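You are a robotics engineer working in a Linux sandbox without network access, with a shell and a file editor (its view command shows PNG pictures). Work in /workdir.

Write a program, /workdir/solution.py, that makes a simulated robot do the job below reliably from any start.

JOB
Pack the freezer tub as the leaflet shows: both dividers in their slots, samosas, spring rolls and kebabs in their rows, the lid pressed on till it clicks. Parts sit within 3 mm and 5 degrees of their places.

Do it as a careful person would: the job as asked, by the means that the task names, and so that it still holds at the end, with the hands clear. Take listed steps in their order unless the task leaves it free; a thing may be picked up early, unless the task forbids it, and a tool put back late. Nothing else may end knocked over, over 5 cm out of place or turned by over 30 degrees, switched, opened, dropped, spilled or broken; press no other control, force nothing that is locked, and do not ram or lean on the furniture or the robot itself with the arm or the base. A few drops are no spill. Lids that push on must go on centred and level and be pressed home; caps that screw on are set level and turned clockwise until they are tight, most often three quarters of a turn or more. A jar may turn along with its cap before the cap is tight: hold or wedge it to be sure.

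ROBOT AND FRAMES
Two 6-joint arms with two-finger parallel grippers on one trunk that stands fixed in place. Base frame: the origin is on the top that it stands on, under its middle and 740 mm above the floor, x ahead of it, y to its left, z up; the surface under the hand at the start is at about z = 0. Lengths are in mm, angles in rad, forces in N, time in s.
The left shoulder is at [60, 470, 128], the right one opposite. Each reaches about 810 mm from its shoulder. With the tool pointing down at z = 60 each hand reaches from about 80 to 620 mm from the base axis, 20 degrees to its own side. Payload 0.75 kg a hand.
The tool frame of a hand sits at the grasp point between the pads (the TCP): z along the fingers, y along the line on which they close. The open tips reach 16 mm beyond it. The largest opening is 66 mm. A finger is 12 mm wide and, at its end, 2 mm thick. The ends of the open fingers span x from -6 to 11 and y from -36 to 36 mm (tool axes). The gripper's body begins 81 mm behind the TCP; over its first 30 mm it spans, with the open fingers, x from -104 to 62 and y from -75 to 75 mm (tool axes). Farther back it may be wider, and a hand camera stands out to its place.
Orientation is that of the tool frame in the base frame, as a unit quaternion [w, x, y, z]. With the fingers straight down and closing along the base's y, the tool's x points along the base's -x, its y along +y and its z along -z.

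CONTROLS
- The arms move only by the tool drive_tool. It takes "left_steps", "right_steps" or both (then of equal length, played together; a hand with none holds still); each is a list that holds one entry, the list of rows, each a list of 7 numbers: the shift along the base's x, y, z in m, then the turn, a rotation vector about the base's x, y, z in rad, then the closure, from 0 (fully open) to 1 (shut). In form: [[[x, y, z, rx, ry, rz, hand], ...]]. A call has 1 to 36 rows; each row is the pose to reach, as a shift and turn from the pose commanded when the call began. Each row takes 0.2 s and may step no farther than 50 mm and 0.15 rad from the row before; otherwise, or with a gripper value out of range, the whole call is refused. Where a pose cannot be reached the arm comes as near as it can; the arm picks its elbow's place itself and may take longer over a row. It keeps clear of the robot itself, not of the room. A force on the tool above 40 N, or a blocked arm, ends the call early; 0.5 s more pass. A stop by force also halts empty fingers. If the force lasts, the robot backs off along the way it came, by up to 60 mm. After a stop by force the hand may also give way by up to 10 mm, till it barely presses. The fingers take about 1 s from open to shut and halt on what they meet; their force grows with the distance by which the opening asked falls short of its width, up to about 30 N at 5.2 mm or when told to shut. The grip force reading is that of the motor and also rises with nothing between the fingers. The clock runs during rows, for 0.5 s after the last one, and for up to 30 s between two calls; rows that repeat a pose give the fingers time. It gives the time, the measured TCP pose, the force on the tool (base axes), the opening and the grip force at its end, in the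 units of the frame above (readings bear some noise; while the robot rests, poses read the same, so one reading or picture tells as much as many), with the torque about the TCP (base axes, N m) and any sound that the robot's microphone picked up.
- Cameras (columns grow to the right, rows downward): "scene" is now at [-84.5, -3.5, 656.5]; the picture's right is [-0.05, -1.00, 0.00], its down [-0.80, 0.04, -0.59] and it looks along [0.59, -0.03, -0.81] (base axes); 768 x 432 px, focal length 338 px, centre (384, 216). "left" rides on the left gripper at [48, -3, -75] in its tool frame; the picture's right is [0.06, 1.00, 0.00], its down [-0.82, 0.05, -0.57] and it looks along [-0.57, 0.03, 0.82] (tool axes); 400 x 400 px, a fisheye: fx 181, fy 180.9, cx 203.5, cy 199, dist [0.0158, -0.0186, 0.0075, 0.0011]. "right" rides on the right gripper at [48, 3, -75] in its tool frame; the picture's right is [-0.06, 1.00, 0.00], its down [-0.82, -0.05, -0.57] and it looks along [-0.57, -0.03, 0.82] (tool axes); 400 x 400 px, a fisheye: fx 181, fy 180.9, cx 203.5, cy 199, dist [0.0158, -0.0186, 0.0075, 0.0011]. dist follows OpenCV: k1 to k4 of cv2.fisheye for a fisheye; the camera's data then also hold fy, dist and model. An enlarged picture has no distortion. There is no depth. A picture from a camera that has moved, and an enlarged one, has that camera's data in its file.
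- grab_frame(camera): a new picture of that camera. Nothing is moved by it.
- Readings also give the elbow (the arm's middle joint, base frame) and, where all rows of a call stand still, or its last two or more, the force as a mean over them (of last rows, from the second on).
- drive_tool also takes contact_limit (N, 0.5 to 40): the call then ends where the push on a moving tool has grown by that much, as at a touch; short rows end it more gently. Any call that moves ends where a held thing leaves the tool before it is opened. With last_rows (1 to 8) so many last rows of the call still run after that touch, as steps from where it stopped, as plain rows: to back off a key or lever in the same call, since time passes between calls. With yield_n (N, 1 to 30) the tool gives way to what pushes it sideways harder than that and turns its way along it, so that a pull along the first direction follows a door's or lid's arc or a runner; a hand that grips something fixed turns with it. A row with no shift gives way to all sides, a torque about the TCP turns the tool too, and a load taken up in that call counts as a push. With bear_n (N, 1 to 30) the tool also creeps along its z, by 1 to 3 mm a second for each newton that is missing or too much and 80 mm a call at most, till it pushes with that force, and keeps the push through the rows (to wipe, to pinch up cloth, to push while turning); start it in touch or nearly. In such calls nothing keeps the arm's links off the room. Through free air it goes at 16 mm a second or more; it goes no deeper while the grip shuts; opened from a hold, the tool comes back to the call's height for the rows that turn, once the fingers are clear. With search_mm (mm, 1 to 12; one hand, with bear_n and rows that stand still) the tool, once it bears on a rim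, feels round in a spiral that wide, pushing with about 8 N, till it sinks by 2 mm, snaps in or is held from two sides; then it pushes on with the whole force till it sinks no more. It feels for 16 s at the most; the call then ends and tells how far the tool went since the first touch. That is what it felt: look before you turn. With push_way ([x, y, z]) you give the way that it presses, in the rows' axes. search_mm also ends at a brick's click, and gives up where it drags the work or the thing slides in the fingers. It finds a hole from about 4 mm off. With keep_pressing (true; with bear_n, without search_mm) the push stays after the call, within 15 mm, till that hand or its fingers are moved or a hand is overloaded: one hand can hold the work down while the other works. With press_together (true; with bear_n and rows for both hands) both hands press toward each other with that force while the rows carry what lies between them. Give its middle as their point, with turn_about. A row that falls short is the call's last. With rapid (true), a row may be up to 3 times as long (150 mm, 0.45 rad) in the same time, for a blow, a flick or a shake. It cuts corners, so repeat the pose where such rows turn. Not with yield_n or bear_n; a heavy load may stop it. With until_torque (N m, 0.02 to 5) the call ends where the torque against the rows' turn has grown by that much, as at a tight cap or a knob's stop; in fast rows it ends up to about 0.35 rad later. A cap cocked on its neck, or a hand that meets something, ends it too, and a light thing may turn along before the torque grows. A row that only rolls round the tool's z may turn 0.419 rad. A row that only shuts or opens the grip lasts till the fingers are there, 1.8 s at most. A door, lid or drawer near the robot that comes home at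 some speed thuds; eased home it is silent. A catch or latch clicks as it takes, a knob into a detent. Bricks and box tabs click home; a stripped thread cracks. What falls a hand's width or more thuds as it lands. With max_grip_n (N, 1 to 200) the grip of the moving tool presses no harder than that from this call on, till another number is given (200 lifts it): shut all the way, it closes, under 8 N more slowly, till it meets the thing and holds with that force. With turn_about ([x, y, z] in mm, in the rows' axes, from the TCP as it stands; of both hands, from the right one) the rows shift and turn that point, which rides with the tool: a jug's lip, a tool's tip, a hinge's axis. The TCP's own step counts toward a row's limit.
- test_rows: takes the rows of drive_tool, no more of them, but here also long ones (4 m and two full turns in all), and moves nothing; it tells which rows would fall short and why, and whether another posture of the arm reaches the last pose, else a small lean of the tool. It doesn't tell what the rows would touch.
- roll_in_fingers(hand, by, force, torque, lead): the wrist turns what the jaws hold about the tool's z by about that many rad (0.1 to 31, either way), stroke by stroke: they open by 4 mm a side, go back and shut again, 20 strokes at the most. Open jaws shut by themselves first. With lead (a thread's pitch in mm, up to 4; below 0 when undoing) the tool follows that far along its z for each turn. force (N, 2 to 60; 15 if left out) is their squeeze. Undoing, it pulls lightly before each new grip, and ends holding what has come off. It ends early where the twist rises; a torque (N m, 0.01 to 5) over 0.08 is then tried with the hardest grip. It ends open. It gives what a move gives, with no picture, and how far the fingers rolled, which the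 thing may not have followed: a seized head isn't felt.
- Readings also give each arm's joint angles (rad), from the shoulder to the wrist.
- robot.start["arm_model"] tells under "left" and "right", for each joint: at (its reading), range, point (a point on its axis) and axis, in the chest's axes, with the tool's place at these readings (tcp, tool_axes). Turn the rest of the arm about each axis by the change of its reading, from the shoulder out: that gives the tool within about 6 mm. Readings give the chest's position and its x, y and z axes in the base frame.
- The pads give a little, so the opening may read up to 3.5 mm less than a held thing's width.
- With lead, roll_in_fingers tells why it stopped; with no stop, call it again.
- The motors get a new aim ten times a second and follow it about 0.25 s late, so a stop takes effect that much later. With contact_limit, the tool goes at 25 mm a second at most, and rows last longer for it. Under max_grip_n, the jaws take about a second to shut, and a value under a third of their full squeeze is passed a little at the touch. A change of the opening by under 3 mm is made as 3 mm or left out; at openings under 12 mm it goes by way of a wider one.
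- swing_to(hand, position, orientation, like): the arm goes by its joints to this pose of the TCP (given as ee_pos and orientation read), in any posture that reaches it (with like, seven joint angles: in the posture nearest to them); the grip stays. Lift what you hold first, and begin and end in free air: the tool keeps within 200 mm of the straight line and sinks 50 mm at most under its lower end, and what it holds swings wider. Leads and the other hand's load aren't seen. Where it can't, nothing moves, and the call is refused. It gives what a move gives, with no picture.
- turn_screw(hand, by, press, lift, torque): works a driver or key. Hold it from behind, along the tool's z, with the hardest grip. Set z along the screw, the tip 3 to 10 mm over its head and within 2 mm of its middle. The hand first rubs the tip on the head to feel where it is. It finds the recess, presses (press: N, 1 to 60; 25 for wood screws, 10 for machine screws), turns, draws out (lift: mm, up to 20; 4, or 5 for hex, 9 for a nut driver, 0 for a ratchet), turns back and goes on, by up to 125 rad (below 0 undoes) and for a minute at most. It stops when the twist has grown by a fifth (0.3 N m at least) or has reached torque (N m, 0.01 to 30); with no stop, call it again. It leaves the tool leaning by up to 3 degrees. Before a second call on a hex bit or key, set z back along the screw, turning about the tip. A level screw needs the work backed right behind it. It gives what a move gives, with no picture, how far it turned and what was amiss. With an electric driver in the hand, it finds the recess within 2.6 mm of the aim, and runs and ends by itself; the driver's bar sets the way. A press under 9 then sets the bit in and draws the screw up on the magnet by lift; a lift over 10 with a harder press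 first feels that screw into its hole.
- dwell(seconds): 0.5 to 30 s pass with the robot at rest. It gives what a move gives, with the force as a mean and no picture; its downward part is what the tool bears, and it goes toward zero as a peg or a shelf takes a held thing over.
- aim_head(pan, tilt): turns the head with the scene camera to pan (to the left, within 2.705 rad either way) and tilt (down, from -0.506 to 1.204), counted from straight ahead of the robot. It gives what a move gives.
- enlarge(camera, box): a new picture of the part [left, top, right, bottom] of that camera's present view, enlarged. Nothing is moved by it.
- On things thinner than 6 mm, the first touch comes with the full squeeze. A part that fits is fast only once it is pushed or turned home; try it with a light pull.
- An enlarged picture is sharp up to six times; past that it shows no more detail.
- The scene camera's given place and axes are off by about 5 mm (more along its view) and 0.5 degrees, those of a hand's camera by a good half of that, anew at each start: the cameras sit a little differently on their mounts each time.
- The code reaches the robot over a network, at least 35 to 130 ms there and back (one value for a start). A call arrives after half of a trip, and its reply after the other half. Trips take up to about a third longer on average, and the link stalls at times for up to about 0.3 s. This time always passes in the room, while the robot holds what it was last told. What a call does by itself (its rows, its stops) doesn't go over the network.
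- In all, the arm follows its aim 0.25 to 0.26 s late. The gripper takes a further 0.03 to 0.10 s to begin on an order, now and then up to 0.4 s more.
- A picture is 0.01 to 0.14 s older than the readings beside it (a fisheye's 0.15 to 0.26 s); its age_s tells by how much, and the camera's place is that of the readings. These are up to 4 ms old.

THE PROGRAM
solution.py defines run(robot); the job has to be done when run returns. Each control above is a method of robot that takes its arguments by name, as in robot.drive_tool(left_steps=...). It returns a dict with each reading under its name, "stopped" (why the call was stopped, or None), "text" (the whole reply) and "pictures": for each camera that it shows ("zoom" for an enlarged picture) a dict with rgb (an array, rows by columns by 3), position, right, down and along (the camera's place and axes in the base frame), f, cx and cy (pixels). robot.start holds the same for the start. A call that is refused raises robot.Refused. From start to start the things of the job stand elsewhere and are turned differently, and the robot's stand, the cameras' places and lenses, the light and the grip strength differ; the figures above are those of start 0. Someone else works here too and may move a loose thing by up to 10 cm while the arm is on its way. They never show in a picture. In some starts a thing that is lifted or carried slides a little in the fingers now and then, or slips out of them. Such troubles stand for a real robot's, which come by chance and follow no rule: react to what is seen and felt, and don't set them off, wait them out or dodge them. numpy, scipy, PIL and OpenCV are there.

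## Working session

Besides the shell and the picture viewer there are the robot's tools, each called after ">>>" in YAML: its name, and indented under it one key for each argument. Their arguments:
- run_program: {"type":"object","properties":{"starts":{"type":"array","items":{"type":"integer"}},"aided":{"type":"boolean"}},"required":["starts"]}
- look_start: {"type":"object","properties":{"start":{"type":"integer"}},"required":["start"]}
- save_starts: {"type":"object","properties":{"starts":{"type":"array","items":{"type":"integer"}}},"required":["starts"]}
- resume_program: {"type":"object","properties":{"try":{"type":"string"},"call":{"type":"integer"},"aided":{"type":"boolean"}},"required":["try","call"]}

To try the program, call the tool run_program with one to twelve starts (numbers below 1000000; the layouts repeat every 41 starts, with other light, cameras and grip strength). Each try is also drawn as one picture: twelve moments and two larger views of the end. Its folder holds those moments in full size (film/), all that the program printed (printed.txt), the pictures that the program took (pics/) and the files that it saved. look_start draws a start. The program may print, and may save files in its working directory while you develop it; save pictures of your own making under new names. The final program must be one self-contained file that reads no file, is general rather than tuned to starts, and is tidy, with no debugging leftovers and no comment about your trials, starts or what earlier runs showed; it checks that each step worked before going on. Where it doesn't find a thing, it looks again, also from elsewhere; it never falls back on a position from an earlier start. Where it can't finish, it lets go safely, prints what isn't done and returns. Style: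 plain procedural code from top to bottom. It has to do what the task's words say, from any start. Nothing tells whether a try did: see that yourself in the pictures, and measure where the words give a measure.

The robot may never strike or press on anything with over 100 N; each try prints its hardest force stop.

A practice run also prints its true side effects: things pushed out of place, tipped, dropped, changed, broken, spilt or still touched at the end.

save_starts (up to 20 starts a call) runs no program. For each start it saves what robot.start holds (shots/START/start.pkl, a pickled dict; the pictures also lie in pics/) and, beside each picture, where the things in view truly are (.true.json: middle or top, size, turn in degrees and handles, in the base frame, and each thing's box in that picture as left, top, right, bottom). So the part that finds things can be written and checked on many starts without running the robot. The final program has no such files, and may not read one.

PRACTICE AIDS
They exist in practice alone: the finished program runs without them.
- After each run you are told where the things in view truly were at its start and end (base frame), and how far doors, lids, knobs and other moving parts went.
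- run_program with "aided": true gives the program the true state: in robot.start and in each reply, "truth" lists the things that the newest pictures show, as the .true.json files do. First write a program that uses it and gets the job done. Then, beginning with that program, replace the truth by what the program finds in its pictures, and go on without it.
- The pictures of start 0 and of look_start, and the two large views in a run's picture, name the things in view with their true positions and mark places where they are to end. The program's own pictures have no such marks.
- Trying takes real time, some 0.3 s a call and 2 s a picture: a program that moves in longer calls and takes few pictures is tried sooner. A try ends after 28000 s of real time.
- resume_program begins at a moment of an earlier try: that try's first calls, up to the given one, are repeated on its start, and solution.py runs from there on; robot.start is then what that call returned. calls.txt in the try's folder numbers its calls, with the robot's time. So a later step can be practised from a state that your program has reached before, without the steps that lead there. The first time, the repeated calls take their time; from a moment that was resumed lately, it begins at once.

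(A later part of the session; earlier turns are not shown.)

View /workdir/tmp/a.png

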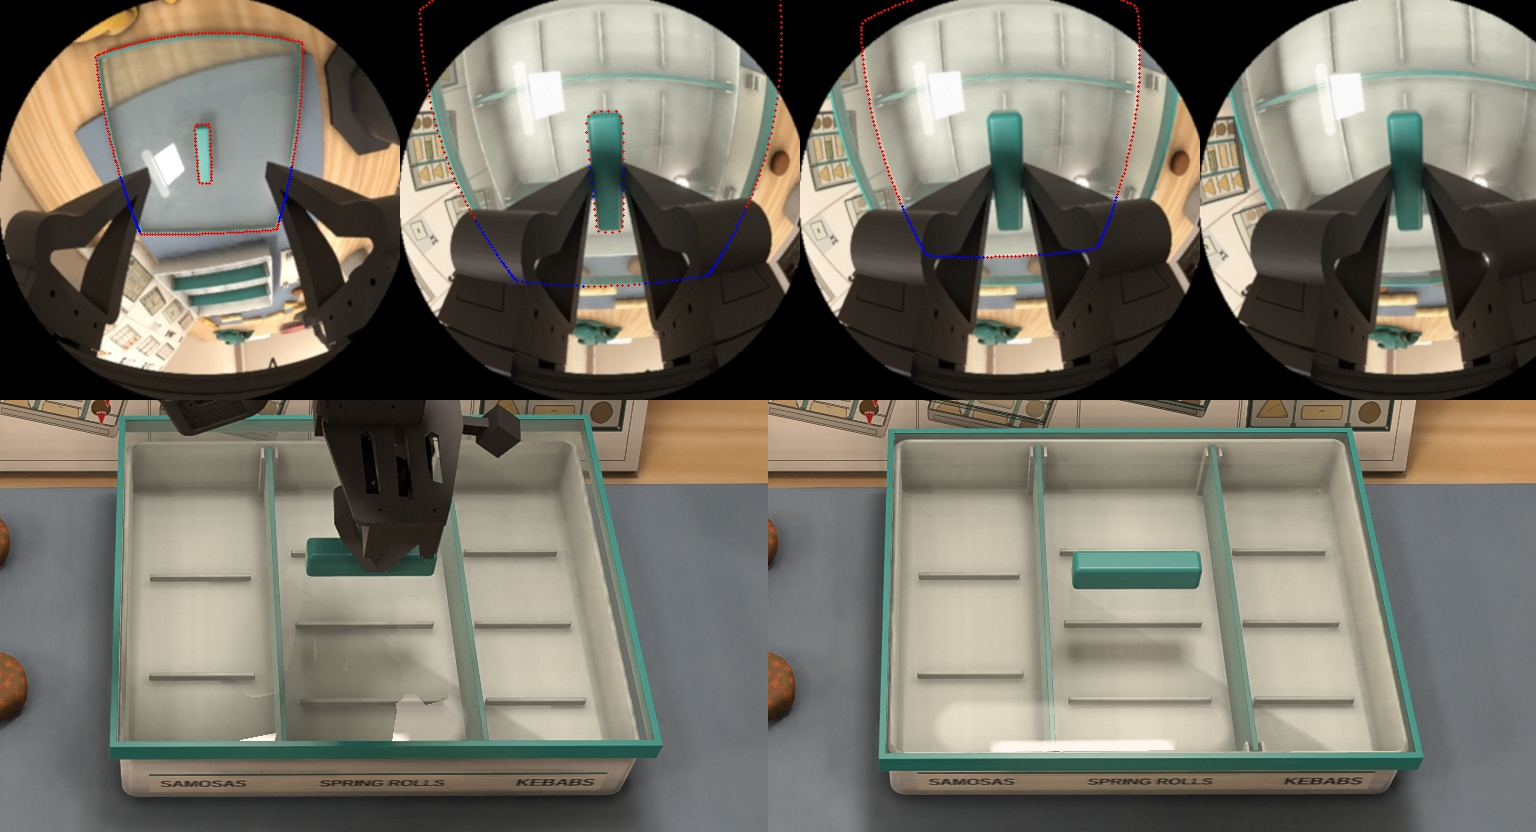

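```bash
cd /workdir; ls; wc -l src/*; cat build.sh nt.sh ed.py tap.py cmp.py; cat src/a_geom.py src/b_vision.py
```

```text
__pycache__
an.py
base0.py
build.sh
cmp.py
dev.py
ed.py
mont.py
nt.sh
pics
runs
shots
solution.py
src
start0
t1.py
t10.py
t11.py
t12.py
t13.py
t14.py
t15.py
t16.py
t17.py
t18.py
t19.py
t2.py
t20.py
t21.py
t22.py
t23.py
t24.py
t25.py
t26.py
t27.py
t28.py
t29.py
t3.py
t4.py
t5.py
t6.py
t7.py
t8.py
t9.py
tap.py
tmp
x1.py
x2.py
x3.py
x4.py
x5.py
x6.py
x7.py
x8.py
x9.py
xa.py
  139 src/a_geom.py
  244 src/b_vision.py
  113 src/c_things.py
   61 src/collect.py
   69 src/d_arm.py
  172 src/e_motion.py
  102 src/f_setup.py
  146 src/g_world.py
  115 src/h_plan.py
  136 src/i_act.py
 1297 total
#!/bin/sh
# build.sh [extra files]  -> solution.py
cd /workdir && cat src/[a-z]_*.py "$@" > solution.py && python -m py_compile solution.py
#!/bin/sh
# nt.sh run start [grep pattern]
sed -E 's/array\(//g; s/\.0\b//g; s/([0-9])\. /\1 /g; s/([0-9])\.\]/\1]/g; s/([0-9])\.,/\1,/g; s/,//g; s/ +/ /g; s/\[ /[/g; s/ \]/]/g; s/-0([] ])/0\1/g; s/[()]//g' /workdir/runs/$1_start$2/notes.txt | grep -E "${3:-.}" | cut -c1-${4:-170}
def sub(f,a,b,n=1):
    f='/workdir/src/'+f if not f.startswith('/') else f
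    s=open(f).read();assert s.count(a)==n,(f,a,s.count(a));open(f,'w').write(s.replace(a,b))
def cut(f,a,b,new):
    """replace from the start of a up to (not including) b"""
    f='/workdir/src/'+f if not f.startswith('/') else f
    s=open(f).read();assert s.count(a)==1,(f,a,s.count(a));i=s.index(a);j=s.index(b,i+1) if b else len(s);open(f,'w').write(s[:i]+new+s[j:])


# ---- development only
import pickle,time,traceback
DEG=np.array([1,1,1,57.3,57.3,57.3])
np.set_printoptions(precision=1,suppress=True,linewidth=170)
def note(*a):
    with open('notes.txt','a') as f: print('%4d'%(len(TAP.log)-1),*[round(float(v),2) if isinstance(v,(float,np.floating)) else v for v in a],file=f)
def show(name,p,kind,T):
    im=np.ascontiguousarray(p['rgb']).copy()
    outline=tub_outline if kind=='tub' else outline_of(kind)
    for _,e in outline(inv(p['eye'])@T):
        P=apply(T,e[:,:3]);h=hidden(p['eye'][:3,3],P,p['blocks'],1)
        for q,hh in zip(pixels_of(p,P),h):
            if abs(q).max()<3000: cv2.circle(im,tuple(int(v) for v in q.round()),1,(0,0,255) if hh else (255,0,0),-1)
    cv2.imwrite('v%04d_%s.jpg'%(len(TAP.log)-1,name),im[...,::-1])
def keep(*a):
    thin=lambda d:{k:v for k,v in d.items() if not(isinstance(v,np.ndarray) and v.size>5000 and k!='rgb')}
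    arms,world=a
    arms=[dict(x,lens=dict(thin(x['lens']),rgb=np.zeros((400,400,0))),reply=TAP.thin(x['reply'])) for x in arms]
    pickle.dump((arms,dict(world,scene=dict(thin(world['scene']),rgb=np.zeros((432,768,0))))),open('state%04d.pkl'%(len(TAP.log)-1),'wb'))
class Tap:
    def __init__(s,robot): s.r=robot;s.start=robot.start;s.Refused=robot.Refused;s.log=[('start',{},s.thin(robot.start))];s.truth=robot.start.get('truth');s.n=0
    def thin(s,r): return dict(r,pictures={k:{a:b for a,b in v.items() if a!='rgb'} for k,v in r.get('pictures',{}).items()})
    def __getattr__(s,name):
        def call(**kw):
            try: r=getattr(s.r,name)(**kw)
            except s.Refused as e:
                s.log.append((name,kw,{'refused':str(e)}));raise
            s.log.append((name,kw,s.thin(r)))
            if r.get('truth'): s.truth=r['truth']
            if r.get('pictures'): s.n+=1
            if r.get('stopped'): note('   STOPPED',r['stopped'])
            for k in r:
                if 'sound' in k and r[k]: note('   SOUND',r[k])
            return r
        return call
_run=run
def run(robot):
    global TAP
    TAP=Tap(robot)
    try: _run(TAP)
    except Exception: print(traceback.format_exc()[-1200:])
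    finally: pickle.dump(TAP.log,open('log.pkl','wb'));print('calls',len(TAP.log),'pics',TAP.n,'cpu',round(time.process_time()))


# ---- development only
NAMES={'teal divider':'divider','clear lid':'lid','freezer tub':'tub'}
def true_T(o):
    k=NAMES.get(o['name'],o['name']);c=o['centre'];y=rad(o['yaw']);flip=o.get('tilt',0)>90
    if k=='samosa': return flat_pose(*c,y+(-1 if flip else 1)*np.pi/2)@flat_pose(-7.2,0,0)
    if k=='tub': return flat_pose(c[0],c[1],c[2]-21,y+np.pi/2)
    if k=='lid': return flat_pose(c[0],c[1],c[2]-14.5,y+np.pi/2)
    return flat_pose(*c,y)
def versus(part,truth,tub):
    tt=[true_T(o) for o in truth if o['name']=='freezer tub'];bias=(tub-tt[0])[:3,3]*[1,1,0] if tt else 0
    os_=[o for o in truth if NAMES.get(o['name'],o['name'])==part['kind']]
    if not os_: return None
    o=min(os_,key=lambda o:norm(true_T(o)[:3,3]+bias-part['T'][:3,3]));T=true_T(o)
    dy=0 if part['kind']=='kebab' else np.degrees(wrap(yaw_of(part['T'])-yaw_of(T),2*np.pi/SYMMETRY[part['kind']]))
    return np.r_[part['T'][:3,3]-T[:3,3]-bias,dy,np.degrees(tilt_of(part['T'])),o.get('tilt',0)]
def report(world,kinds=None):
    """truth and measured error of each part near a place, in the tub frame"""
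    truth=[o for l in TAP.log[-3:] for o in l[2].get('truth',[])]
    tt=[true_T(o) for o in truth if o['name']=='freezer tub']
    if not tt: return
    tt=tt[0]
    for kind,place in PLACES:
        if kinds and kind not in kinds: continue
        def err(T,tub):
            D=inv(tub)@T
            return np.r_[(D-place)[:3,3],0 if kind=='kebab' else np.degrees(wrap(yaw_of(D)-yaw_of(place),2*np.pi/SYMMETRY[kind]))]
        es=[(err(true_T(o),tt),o.get('tilt',0)) for o in truth if NAMES.get(o['name'],o['name'])==kind]
        ms=[(err(p['T'],world['tub']),p['share']) for p in world['parts'] if p['kind']==kind]
        if not es: continue
        e=min(es,key=lambda e:norm(e[0][:3]))
        if norm(e[0][:3])<20: note('    =',kind,place[:2,3],'true',*e,'scene',*(min(ms,key=lambda e:norm(e[0][:3])) if ms else ()))
def rel(name):
    """true pose of the highest such thing in the tub's frame"""
    t=[o for o in TAP.truth or [] if o['name']==name];u=[o for o in TAP.truth or [] if o['name']=='freezer tub']
    if not(t and u): return None
    o=max(t,key=lambda o:(o['centre'][0]>300,o['centre'][2],-o['centre'][1]))
    return np.r_[(inv(true_T(u[0]))@true_T(o))[:3,3],wrap(o['yaw']-u[0]['yaw'],90),o['tilt']],np.array(u[0]['centre'][:2]+[u[0]['yaw']])
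"""Pack the freezer tub: two dividers, three rows of food, then the lid.

Poses are 4 x 4 matrices in the base frame, in mm. The arms' readings are too coarse for the job, so
the cameras and the arms are first calibrated on the tub, and each part is then measured by fitting its
outline to the pictures: before the grasp, in the hand and at its place.
"""
import itertools

import cv2
import numpy as np
from scipy.optimize import least_squares
from scipy.spatial import ConvexHull, cKDTree
from scipy.spatial.transform import Rotation

inv = np.linalg.inv
norm = np.linalg.norm
rad = np.radians
UP = np.array([0.0, 0.0, 1.0])


# ---------------------------------------------------------------- poses

def pose(turn=np.eye(3), place=(0, 0, 0)):
    T = np.eye(4)
    T[:3, :3], T[:3, 3] = turn, place
    return T


def spin(vector):
    return Rotation.from_rotvec(vector).as_matrix()


def flat_pose(x, y, z, yaw=0.0):
    return pose(spin(UP * yaw), (x, y, z))


def small_pose(step):
    return pose(spin(step[3:6]), step[:3])


def nudged(T, step):
    """T shifted along the base's axes and turned about its own origin."""
    return pose(spin(step[3:6]) @ T[:3, :3], T[:3, 3] + step[:3])


def raised(T, height):
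    return pose(T[:3, :3], T[:3, 3] + UP * height)


def backed(tool, distance):
    return tool @ flat_pose(0, 0, -distance)


def difference(A, B):
    """The step that nudges B to A."""
    return np.r_[A[:3, 3] - B[:3, 3], Rotation.from_matrix(A[:3, :3] @ B[:3, :3].T).as_rotvec()]


def apply(T, points):
    return np.asarray(points, float) @ T[:3, :3].T + T[:3, 3]


def yaw_of(T):
    return np.arctan2(T[1, 0] - T[0, 1], T[0, 0] + T[1, 1])


def tilt_of(T):
    return np.arccos(min(1.0, abs(T[2, 2])))


def unit(vectors):
    return vectors / (norm(vectors, axis=-1, keepdims=True) + 1e-12)


def wrap(angle, period=2 * np.pi):
    return (angle + period / 2) % period - period / 2


def pointing_down(yaw=0.0, lean=(0.0, 0.0)):
    """Tool axes with the fingers down, turned by yaw and then leant about the base's x and y."""
    return spin([lean[0], lean[1], 0]) @ spin(UP * yaw) @ np.diag([-1.0, 1.0, -1.0])


# ---------------------------------------------------------------- the arms' geometry

SIDE = {"left": 1, "right": -1}
SHOULDER = {"left": np.array([60.0, 470.0, 128.0]), "right": np.array([60.0, -470.0, 128.0])}
UPPER_ARM, FOREARM, HAND = np.array([60.0, 0.0, 300.0]), 300.0, 199.7
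JOINT_LOW = np.array([-3.05, -1.81, 0.04, -3.05, -1.83, -3.05])
JOINT_HIGH = np.array([3.05, 1.22, 3.10, 3.05, 2.19, 3.05])


def about_y(angle):
    c, s = np.cos(angle), np.sin(angle)
    return np.array([[c, 0, s], [0, 1, 0], [-s, 0, c]])


def about_z(angle):
    c, s = np.cos(angle), np.sin(angle)
    return np.array([[c, -s, 0], [s, c, 0], [0, 0, 1]])


def chain(arm, q):
    """The tool's pose at these joint angles, and a point and the direction of each joint's axis."""
    waist = about_z(q[0])
    upper = waist @ about_y(q[1])
    fore = upper @ about_y(q[2])
    rolled = fore @ about_z(q[3])
    tool = rolled @ about_y(q[4]) @ about_z(q[5])
    elbow = SHOULDER[arm] + upper @ UPPER_ARM
    wrist = elbow + fore[:, 2] * FOREARM
    points = np.array([SHOULDER[arm], SHOULDER[arm], elbow, wrist, wrist, wrist])
    axes = np.array([UP, waist[:, 1], waist[:, 1], fore[:, 2], rolled[:, 1], tool[:, 2]])
    return pose(tool, wrist + tool[:, 2] * HAND), points, axes


def forward(arm, q):
    return chain(arm, q)[0]


def jacobian(arm, q):
    T, points, axes = chain(arm, q)
    return np.c_[np.cross(axes, T[:3, 3] - points), axes].T


def backward(arm, T):
    """Joint angles for a tool pose, with the elbow up; NaN where it is out of reach."""
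    wrist = T[:3, 3] - T[:3, 2] * HAND - SHOULDER[arm]
    span, upper = norm(wrist), norm(UPPER_ARM)
    if not 100 < span < upper + FOREARM - 1:
        return np.full(6, np.nan)
    waist = np.arctan2(wrist[1], wrist[0])
    slope = np.arctan2(np.hypot(wrist[0], wrist[1]), wrist[2])
    rise = np.arccos((upper ** 2 + span ** 2 - FOREARM ** 2) / (2 * upper * span))
    drop = np.arccos((FOREARM ** 2 + span ** 2 - upper ** 2) / (2 * FOREARM * span))
    shoulder = slope - rise - np.arctan2(UPPER_ARM[0], UPPER_ARM[2])
    rest = (about_z(waist) @ about_y(slope + drop)).T @ T[:3, :3]
    return np.array([waist, shoulder, slope + drop - shoulder, np.arctan2(rest[1, 2], rest[0, 2]),
                     np.arccos(np.clip(rest[2, 2], -1, 1)), np.arctan2(rest[2, 1], -rest[2, 0])])


# ---------------------------------------------------------------- pictures

WOOD = np.array([0.21, 0.33])


def project(picture, points):
    """Pixels of points that are given in the camera's frame."""
    flat, depth = points[..., :2], points[..., 2:]
    if picture.get("model") == "fisheye":
        radius = norm(flat, axis=-1, keepdims=True) + 1e-9
        angle = np.arctan2(radius, depth)
        flat = flat / radius * angle * np.polyval([*picture["dist"][::-1], 1], angle ** 2)
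    else:
        flat = flat / np.maximum(depth, 1e-3)
    return flat * [picture["f"], picture.get("fy", picture["f"])] + [picture["cx"], picture["cy"]]


def pixels_of(picture, points):
    return project(picture, apply(inv(picture["eye"]), points))


def in_view(picture, pixels, rim=3):
    height, width = picture["rgb"].shape[:2]
    inside = (pixels > rim).all(-1) & (pixels < [width - rim, height - rim]).all(-1)
    if picture.get("model") == "fisheye":
        inside &= norm(pixels - [picture["cx"], picture["cy"]], axis=-1) < 0.485 * width - rim
    return inside


def sample(image, pixels):
    return cv2.remap(image, pixels.astype(np.float32), None, cv2.INTER_LINEAR, borderMode=cv2.BORDER_REPLICATE)


def colours(rgb, blur):
    """Redness, yellowness and brightness on a log scale: the first two hardly change in a shadow."""
    log = np.log(cv2.GaussianBlur(rgb.astype(np.float32), (0, 0), blur) + 4)
    return log[..., 0] - log[..., 1], log[..., 1] - log[..., 2], log[..., 1]


def colour_cast(rgb):
    """The colour that this camera gives the wooden table."""
    red, yellow, light = colours(rgb, 1.5)
    hues = np.c_[red.ravel(), yellow.ravel()][(light.ravel() > 4.2) & (rgb.max(2).ravel() < 250)]
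    wood = WOOD
    for width in (0.2, 0.12, 0.08):
        close = hues[norm(hues - wood, axis=1) < width]
        wood = np.median(close, 0) if len(close) else wood
    return wood


def ramp(values, zero, one):
    return np.clip((values - zero) / (one - zero), 0, 1)


def cue(picture, name):
    """An image that is high on the named material and low around it."""
    if name not in picture:
        red, yellow, light = colours(picture["rgb"], 0.7 if name in ("bright", "dark") else 1.0)
        red, yellow = red - picture["cast"][0], yellow - picture["cast"][1]
        warm = ramp(red + yellow, -0.35, -0.08) * ramp(light, 2.9, 3.4)
        if name == "pastry":
            image = warm * ramp(yellow - 2 * red, 0.01, 0.11) * ramp(yellow, 0.75, 0.55)
        elif name == "meat":
            image = warm * ramp(red - 0.25 * yellow, 0.02, 0.11) * ramp(yellow, -0.25, -0.1)
            size = int(2.5 * picture["f"] / picture["range"]) * 2 + 1
            image = cv2.morphologyEx(image.astype(np.float32), cv2.MORPH_CLOSE,
                                     cv2.getStructuringElement(cv2.MORPH_ELLIPSE, (size, size)))
        elif name == "teal":
            image = ramp(yellow - red, -0.03, 0.3) * ramp(red, -0.18, -0.28)
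        elif name == "mat":
            image = ramp(red + yellow, -0.15, -0.55)
        else:
            image = light * (2.5 if name == "bright" else -2.5)
        picture[name] = image.astype(np.float32)
    return picture[name]


def top_view(picture, name, height, corner, size, scale):
    """The cue as it would lie on a level plane; rows run along x and columns along y, from corner on."""
    rows, columns = np.mgrid[:size[0], :size[1]]
    points = np.dstack([corner[0] + rows * scale, corner[1] + columns * scale, np.full(size, height)])
    pixels = pixels_of(picture, points)
    return np.where(in_view(picture, pixels, 0), sample(cue(picture, name), pixels), np.float32(np.nan))


# ---------------------------------------------------------------- outlines and fitting them

def box_points(x, y, z):
    return np.array(list(itertools.product(x, y, z)), float)


def block(points):
    """A convex body as its planes: a point lies inside where all of them give less than zero."""
    return np.unique(ConvexHull(points).equations.round(5), axis=0)


def box(x, y, z):
    return np.c_[np.vstack([-np.eye(3), np.eye(3)]), [x[0], y[0], z[0], -x[1], -y[1], -z[1]]]


def surface(points, step=2.0):
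    """Points spread evenly over a convex body."""
    spots = []
    for corners in points[ConvexHull(points).simplices]:
        count = int(norm(corners - np.roll(corners, 1, 0), axis=1).max() / step * 1.5) + 1
        first, second = np.triu_indices(count + 1)
        spots.append(np.c_[first, second - first, count - second] / count @ corners)
    spots = np.vstack(spots)
    return spots[np.unique((spots / step).round(), axis=0, return_index=True)[1]]


def moved_blocks(T, blocks):
    back = inv(T)
    return [planes @ back for planes in blocks]


def hidden(origin, points, blocks, margin):
    """Which points a block hides from the origin."""
    covered = np.zeros(len(points), bool)
    for planes in blocks:
        start = planes[:, :3] @ origin + planes[:, 3] - margin
        slope = (points - origin) @ planes[:, :3].T + 1e-9
        cut = -start / slope
        covered |= np.where(slope < 0, cut, 0).max(1).clip(0) < np.where(slope > 0, cut, 1).min(1).clip(None, 1)
    return covered


def line(start, end, step):
    """Points along an edge, each with the edge's direction. Seen from above, the thing lies on its left."""
    start, end = np.array(start, float), np.array(end, float)
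    shares = np.linspace(0, 1, max(2, int(norm(end - start) / step) + 1))[:, None]
    return np.c_[start + shares * (end - start), np.tile(unit(end - start), (len(shares), 1))]


def rectangle(half_x, half_y, z, corner, step):
    turns = np.array([[1, 0, 0], [0, 1, 0], [-1, 0, 0], [0, -1, 0], [1, 0, 0]])
    half = np.array([half_x, half_y, 0])
    return np.vstack([line(out * half - along * (half - corner) + UP * z, out * half + along * (half - corner) + UP * z, step)
                      for out, along in zip(turns, turns[1:])])


def silhouette(points, M, count=60, least=0):
    """Points and directions along the outline of a convex body that lies at M in the camera's frame."""
    seen = apply(M, points)
    way = unit(unit(seen).mean(0))
    if (seen @ way).min() < 1:
        way = -M[:3, 2]
    across = unit(np.cross(way, [0.6, 0.8, 0]))
    flat = seen @ np.c_[np.cross(way, across), across] / np.maximum(seen @ way, 1)[:, None]
    ring = cv2.convexHull((flat * 1000).astype(np.float32), returnPoints=False).ravel()
    ring = np.r_[ring, ring[0]]
    length = np.r_[0, np.cumsum(norm(np.diff(flat[ring], axis=0), axis=1))]
    marks = (np.arange(count) + 0.5) / count * length[-1]
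    marks = np.r_[marks, (length[:-1] + np.outer((np.arange(least) + 1) / (least + 1), np.diff(length))).ravel()]
    side = np.searchsorted(length, marks) - 1
    along = points[ring[side + 1]] - points[ring[side]]
    share = (marks - length[side]) / (length[side + 1] - length[side] + 1e-12)
    return np.c_[points[ring[side]] + share[:, None] * along, unit(along)]


def find_edges(picture, name, edges, M, reach):
    """For the edge points in sight: where the cue drops most within reach (mm) of them, and by how much."""
    points = apply(M, edges[:, :3])
    at = project(picture, points)
    keep = in_view(picture, at) & (points[:, 2] > 0)
    keep[keep] = ~hidden(picture["eye"][:3, 3], apply(picture["eye"], points[keep]), picture["blocks"], 1.0 + reach / 3)
    edges, points, at = edges[keep], points[keep], at[keep]
    if not len(edges):
        return np.zeros((0, 9))
    out = unit(project(picture, points + 0.1 * edges[:, 3:] @ M[:3, :3].T) - at) @ [[0, 1], [-1, 0]]
    scale = picture["f"] / norm(points, axis=1)
    width = np.maximum(reach * scale, 2.0)
    steps = np.linspace(-1, 1, 41)
    spots = at[:, None] + (width[:, None] * steps)[..., None] * out[:, None]
    gap = (np.maximum(1.2, width / 8)[:, None] * out)[:, None]
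    drop = sample(cue(picture, name), spots - gap) - sample(cue(picture, name), spots + gap)
    best = (drop * (1 - 0.3 * steps ** 2)).argmax(1)
    rows = np.arange(len(best))
    strength = drop[rows, best] * (np.abs(steps[best]) < 1)
    return np.c_[edges[:, :3], spots[rows, best], out, np.maximum(0.5, 0.3 * scale), strength]


def align(views, placed, x, reaches):
    """Refine the unknowns x, each about 1 at most, so that outlines lie on the edges in pictures.

    A view is a picture and an outline; placed(x) gives each outline's pose in its camera's frame.
    Returns the unknowns and the share of the outlines that was found.
    """
    for reach in reaches:
        found = [np.vstack([find_edges(picture, name, edges, M, reach) for name, edges in outline(M)])
                 for (picture, outline), M in zip(views, placed(x))]

        def misses(values):
            return np.concatenate([((project(picture, apply(M, f[:, :3])) - f[:, 3:5]) * f[:, 5:7]).sum(1) / f[:, 7]
                                   for (picture, _), M, f in zip(views, placed(values), found)])

        trust = ramp(np.vstack(found)[:, 8], 0.08, 0.3)
        start, miss = x, misses(x)
        slopes = np.array([misses(x + 1e-3 * step) - miss for step in np.eye(len(x))]).T / 1e-3
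        spread = max(1.0, reach / 1.5)
        for width in (3, 2, 1.5, 1.5):
            left = (miss + slopes @ (x - start)) / spread
            weights = 0.3 * trust / (1 + (left / width) ** 2) / spread ** 2
            x = np.linalg.solve(slopes.T @ (slopes * weights[:, None]) + np.eye(len(x)),
                                slopes.T @ (weights * (slopes @ start - miss)))
    good = (trust > 0.5) & (np.abs(misses(x)) < 3)
    return x, good.sum() / max(len(good), 20)


def locate(pictures, outline, T, spread, reaches):
    """A thing's pose, from a guess T that is off by about spread (shifts and turns, base axes)."""
    eyes = [inv(picture["eye"]) for picture in pictures]
    x, share = align([(picture, outline) for picture in pictures],
                     lambda x: [eye @ nudged(T, x * spread) for eye in eyes], np.zeros(6), reaches)
    return nudged(T, x * spread), share


def candidates(picture, name, points, height, yaws, count, hollow=False):
    """The likeliest level poses of a body at this height: where its outline has the cue inside and not around it."""
    scale, corner, size = 2.5, np.array([40.0, -800.0]), (250, 640)
    level = height + points[:, 2].mean()
    view = top_view(picture, name, level, corner, size, scale)
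    middle = corner + scale * np.argwhere(np.isfinite(view)).mean(0)
    view = np.nan_to_num(view, nan=np.nanpercentile(view, 30))
    eye, scores, gap = picture["eye"][:3, 3], [], 1 + int(np.ptp(points[:, :2], axis=0).min() / 100)
    for yaw in yaws:
        rays = apply(flat_pose(*middle, height, yaw), points) - eye
        shadow = ((eye + rays * (level - eye[2]) / rays[:, 2:])[:, :2] - middle) / scale
        half = np.abs(shadow).max(0).astype(int) + 2 * gap + 4
        inside = np.zeros(2 * half + 1, np.float32)
        ring = cv2.convexHull(((shadow + half)[:, ::-1] * 8).round().astype(np.int32))
        cv2.fillConvexPoly(inside, ring, 1, shift=3)
        if hollow:
            inside -= cv2.erode(inside, np.ones((7, 7)))
        around = cv2.dilate(inside, np.ones((4 * gap + 5,) * 2)) - cv2.dilate(inside, np.ones((2 * gap + 1,) * 2))
        scores.append(cv2.filter2D(view, -1, inside / inside.sum() - around / around.sum(), borderType=cv2.BORDER_REPLICATE))
    best, turn, poses = np.max(scores, 0), np.argmax(scores, 0), []
    while len(poses) < count and (best.max() > 0.3 or not poses):
        row, column = np.unravel_index(best.argmax(), size)
        poses.append(flat_pose(*corner + scale * np.array([row, column]), height, yaws[turn[row, column]]))
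        cv2.circle(best, (int(column), int(row)), 9, -1, -1)
    return poses
```

```bash
cd /workdir; cat src/c_things.py src/d_arm.py
```

```text
# ---------------------------------------------------------------- the parts
# The tub's frame has its origin under its middle, x toward the far wall and y toward the samosas.
# A food's and a divider's frame has its origin in the middle of it; the lid's lies under its middle.

MAT_X, MAT_Y, MAT_TOP = 170.0, 430.0, 12.0
TUB_X, TUB_Y, TUB_TOP, TUB_WALL, TUB_FLOOR = 112.7, 134.7, 42.0, 2.3, 4.0
SLOTS = (49.0, -56.0)
RIBS = [(x, 61, 121) for x in (-36, 36)] + [(x, *y) for x in (-54, 0, 54) for y in ((-43.5, 36.5), (-123, -67))]
LID_X, LID_Y, SKIRT = 116.6, 138.7, 11.0
LEAFLET_WIDTH, LEAFLET_LEAN, LEAFLET_FOOT = 420.0, 0.423, 208.0


def rounded(outline, height, power, inset):
    """A convex body with this outline at half its height, which draws in toward the top and the bottom."""
    angles = np.linspace(-np.pi / 2, np.pi / 2, 9)
    bend = lambda values: np.sign(values) * np.abs(values) ** (2 / power)
    return np.vstack([np.c_[outline * (1 - np.array(inset) * (1 - bend(np.cos(angle)))),
                            np.full(len(outline), height / 2 * bend(np.sin(angle)))] for angle in angles])


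def rounded_polygon(corners, radius):
    angles = np.arange(24) * np.pi / 12
    ways = np.c_[np.cos(angles + 0.13), np.sin(angles + 0.13)]
    return np.array(corners)[(ways @ np.array(corners).T).argmax(1)] + radius * ways


def slab(half_x, half_y, radius, layers):
    """A box with round corners, built of layers that are each given by their height and inset."""
    corners = list(itertools.product((radius - half_x, half_x - radius), (radius - half_y, half_y - radius)))
    return np.vstack([np.c_[rounded_polygon(corners, radius - inset), np.full(24, z)] for z, inset in layers])


MAT = slab(MAT_X, MAT_Y, 5, [(0, 4), (1.2, 1.4), (4, 0), (8, 0), (10.8, 1.2), (12, 4)])
TUB = slab(TUB_X, TUB_Y, 7, [(0, 4), (1.2, 1.2), (4, 0), (TUB_TOP, 0)])
TUB_RIM = rectangle(TUB_X, TUB_Y, TUB_TOP, 8, 4)
KNOB = slab(8, 34, 2.5, [(SKIRT, 0), (26.5, 0), (28.3, 0.7), (29, 2.4)])

SHAPES = {
    "divider": box_points((-109.5, 109.5), (-1.5, 1.5), (-18, 18)),
    "samosa": rounded(rounded_polygon([29.7 * about_z(k * 2 * np.pi / 3)[:2, 0] for k in range(3)], 3.95), 21, 1.75, 0.49),
    "spring roll": rounded(rounded_polygon(list(itertools.product((-33.8, 33.8), (-8.1, 8.1))), 5.35), 22.6, 2.45, (0.08, 0.88)),
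    "kebab": rounded(rounded_polygon([(0, 0)], 20.65), 18, 2.75, 0.37),
    "lid": box_points((-LID_X, LID_X), (-LID_Y, LID_Y), (0, SKIRT)),
}
SURFACES = {kind: surface(KNOB if kind == "lid" else points) for kind, points in SHAPES.items()}
MATERIAL = {"divider": "teal", "samosa": "pastry", "spring roll": "pastry", "kebab": "meat", "lid": "teal"}
SYMMETRY = {"divider": 2, "samosa": 3, "spring roll": 2, "kebab": 24, "lid": 2}
FOODS = ("samosa", "spring roll", "kebab")

PLACES = ([("divider", flat_pose(0, y, TUB_FLOOR + 18)) for y in SLOTS]
          + [("samosa", flat_pose(x, 91.1, TUB_FLOOR + 10.5)) for x in (72, 0, -72)]
          + [("spring roll", flat_pose(x, -3.5, TUB_FLOOR + 11.5, np.pi / 2)) for x in (81, 27, -27, -81)]
          + [("kebab", flat_pose(x, -94.8, TUB_FLOOR + 9)) for x in (81, 27, -27, -81)]
          + [("lid", flat_pose(0, 0, TUB_TOP - SKIRT + 2))])

TUB_WALLS = ([box(sorted((side * TUB_X, side * (TUB_X - TUB_WALL))), (-TUB_Y, TUB_Y), (0, TUB_TOP)) for side in (1, -1)]
             + [box((-TUB_X, TUB_X), sorted((side * TUB_Y, side * (TUB_Y - TUB_WALL))), (0, TUB_TOP)) for side in (1, -1)])
TUB_FITTINGS = ([box((-TUB_X, TUB_X), (-TUB_Y, TUB_Y), (0, TUB_FLOOR))]
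                + [box((x - 1.5, x + 1.5), y, (0, TUB_FLOOR + 4)) for x, *y in RIBS]
                + [box(x, (y - 5, y + 5), (0, 38)) for x in ((-TUB_X, -103), (103, TUB_X)) for y in SLOTS])
RACK = [box((-84, 84), (-35, 35), (0, 20))] + [box((x - 9, x + 9), (y - 5, y + 5), (0, 33)) for x in (-67, 67) for y in (-20, 20)]
MAT_SLABS = [box((-MAT_X + inset, MAT_X - inset), (-MAT_Y + inset, MAT_Y - inset), (0, top)) for inset, top in ((0, 9.5), (1.5, MAT_TOP))]
LEAFLET = [box((0, 60), (-LEAFLET_WIDTH / 2, LEAFLET_WIDTH / 2), (0, 300))]
TABLE_AND_ROBOT = ([box((-1000, 1000), (-1500, 1500), (-50, 0)), box((-40, 50), (-45, 45), (0, 700))]
                   + [box((x - half, x + half), (y - half, y + half), (0, top))
                      for x, y, _ in SHOULDER.values() for half, top in ((90, 20), (55, 190))])
SOLIDS = {"divider": [box((-109.5, 109.5), (-1.5, 1.5), (-18, 18))],
          "lid": [box((-LID_X, LID_X), (-LID_Y, LID_Y), (0, SKIRT)), box((-8, 8), (-34, 34), (0, 29))]}


def outline_of(kind):
    counts = {"divider": (100, 5), "lid": (240, 0)}.get(kind, (60, 0))
    bodies = [(SHAPES[kind], *counts)] + [(KNOB, 40, 0)] * (kind == "lid")
    return lambda M: [(MATERIAL[kind], silhouette(points, M, count, least)) for points, count, least in bodies]


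def mat_outline(M):
    return [("mat", silhouette(MAT, M, 240))]


def tub_outline(M):
    return [("bright", silhouette(TUB, M, 240))]


def rim_outline(M):
    return [("bright", TUB_RIM)]


# ---------------------------------------------------------------- the hand, in its tool frame

TIP, TIP_MIDDLE = 15.8, 3.5
MOUNT = {name: pose(Rotation.from_matrix([[0.0585 * side, -0.8162, -0.5748], [0.9983, 0.0483 * side, 0.033 * side],
                                          [0.0009 * side, -0.5757, 0.8177]]).as_matrix(), (47.7, -2.3 * side, -75.6))
         for name, side in SIDE.items()}
PALM = block(box_points((-104, 20), (-75, 75), (-200, -66)))


def finger_points(opening, side, length=75.0):
    """One finger: a wedge that widens from its tip upward."""
    return np.vstack([box_points((-1.4 - 0.362 * h, 8.5 + 0.2 * h),
                                 side * (opening / 2 + np.array([0.1 * h, 1.6 + 0.44 * h])), (TIP - h,)) for h in (0, length)])


FINGER = block(finger_points(0, 1))
FINGER_EDGES = np.linspace(*finger_points(0, 1).reshape(2, 4, 3), 51).reshape(-1, 3)
BODY = np.vstack([rectangle(87, 75, z, 0, 8)[:, :3] - [17, 0, 0] for z in (-72, -110, -150)])
RAIL = np.vstack([rectangle(43, 75, z, 0, 8)[:, :3] + [7, 0, 0] for z in (-80, -110)])


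def hand_blocks(opening):
    return [PALM] + [block(finger_points(opening, side)) for side in (1, -1)]


# ---------------------------------------------------------------- what an arm's readings mean
# An arm is a dict. Its "errors" are the offsets of its joints, of the hand on the wrist and of its base.

ERROR_SPREAD = np.array([0.025] * 6 + [4, 4, 4, 0.02, 0.02, 0.02] + [6, 6, 2])


def true_pose(arm, q, errors=None):
    errors = arm["errors"] if errors is None else errors
    return pose(place=errors[12:]) @ forward(arm["name"], q + errors[:6]) @ small_pose(errors[6:12])


def joints_for(arm, T):
    errors = arm["errors"]
    return backward(arm["name"], pose(place=-errors[12:]) @ T @ inv(small_pose(errors[6:12]))) - errors[:6]


def fit_mount(arm, pictures):
    """Where the hand's camera sits, from pictures of the fingers at different openings."""
    spread = np.array([3, 3, 3, 0.004, 0.004, 0.004])
    nominal = MOUNT[arm["name"]]
    pictures = [dict(picture, eye=nominal, blocks=[]) for picture in pictures for side in (1, -1)]
    places = [pose(np.diag([1.0, side, 1.0]), (0, side * picture["opening"] / 2, 0))
              for picture, side in zip(pictures, itertools.cycle((1, -1)))]

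    def outline(M):
        edges = silhouette(finger_points(0, 1, 45), M)
        return [("dark", edges[edges[:, 2] > TIP - 38])]

    x, share = align([(picture, outline) for picture in pictures], lambda x: [inv(nudged(nominal, x * spread)) @ T for T in places],
                        np.zeros(6), (8, 6, 4, 2, 1, 0.5))
    return nudged(nominal, x * spread), share


def aimed(picture, marks):
    """The camera's pose, turned so that the landmarks' outlines lie best on the picture's edges."""
    turns = Rotation.from_rotvec(rad(list(itertools.product(np.arange(-8, 8.1, 1), repeat=3)))).as_matrix()
    score = np.zeros(len(turns))
    for outline, T in marks:
        M = inv(picture["eye"]) @ T
        (name, edges), = outline(M)
        edges = edges[~hidden(picture["eye"][:3, 3], apply(T, edges[:, :3]), picture["blocks"], 4)][::3]
        rays = unit(apply(M, edges[:, :3]))
        out = unit(np.cross(rays, edges[:, 3:] @ M[:3, :3].T))
        soft = cv2.GaussianBlur(cue(picture, name), (0, 0), 1.5)
        inner, outer = (project(picture, (rays + shift * out) @ turns) for shift in (-0.02, 0.02))
        score += ((sample(soft, inner) - sample(soft, outer)).clip(0, 0.8) * in_view(picture, outer)).sum(1)
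    return picture["eye"] @ pose(turns[score.argmax()])


def fit_errors(arm, pictures, marks):
    """The arm's errors, from pictures of landmarks taken at known joint angles, and the share of them found."""
    def eyes(x):
        return [true_pose(arm, picture["q"], x * ERROR_SPREAD) @ arm["mount"] for picture in pictures]

    def misses(x):
        return np.concatenate([x] + [difference(eye, seen) * [0.3, 0.3, 0.3, 100, 100, 100] for eye, seen in zip(eyes(x), sighted)])

    sighted, spread = [], np.array([8, 8, 8, 0.02, 0.02, 0.02])
    for picture in pictures:
        eye = aimed(picture, marks)
        x, _ = align([(picture, outline) for outline, _ in marks],
                     lambda x: [inv(nudged(eye, x * spread)) @ T for _, T in marks], np.zeros(6), (10, 8, 6, 4, 3))
        sighted.append(nudged(eye, x * spread))
    x = least_squares(misses, np.zeros(len(ERROR_SPREAD)), loss="soft_l1", max_nfev=30).x
    x, share = align([(picture, outline) for picture in pictures for outline, _ in marks],
                     lambda x: [inv(eye) @ T for eye in eyes(x) for _, T in marks], x, (6, 4, 3, 2, 1.5))
    return x * ERROR_SPREAD, share
```

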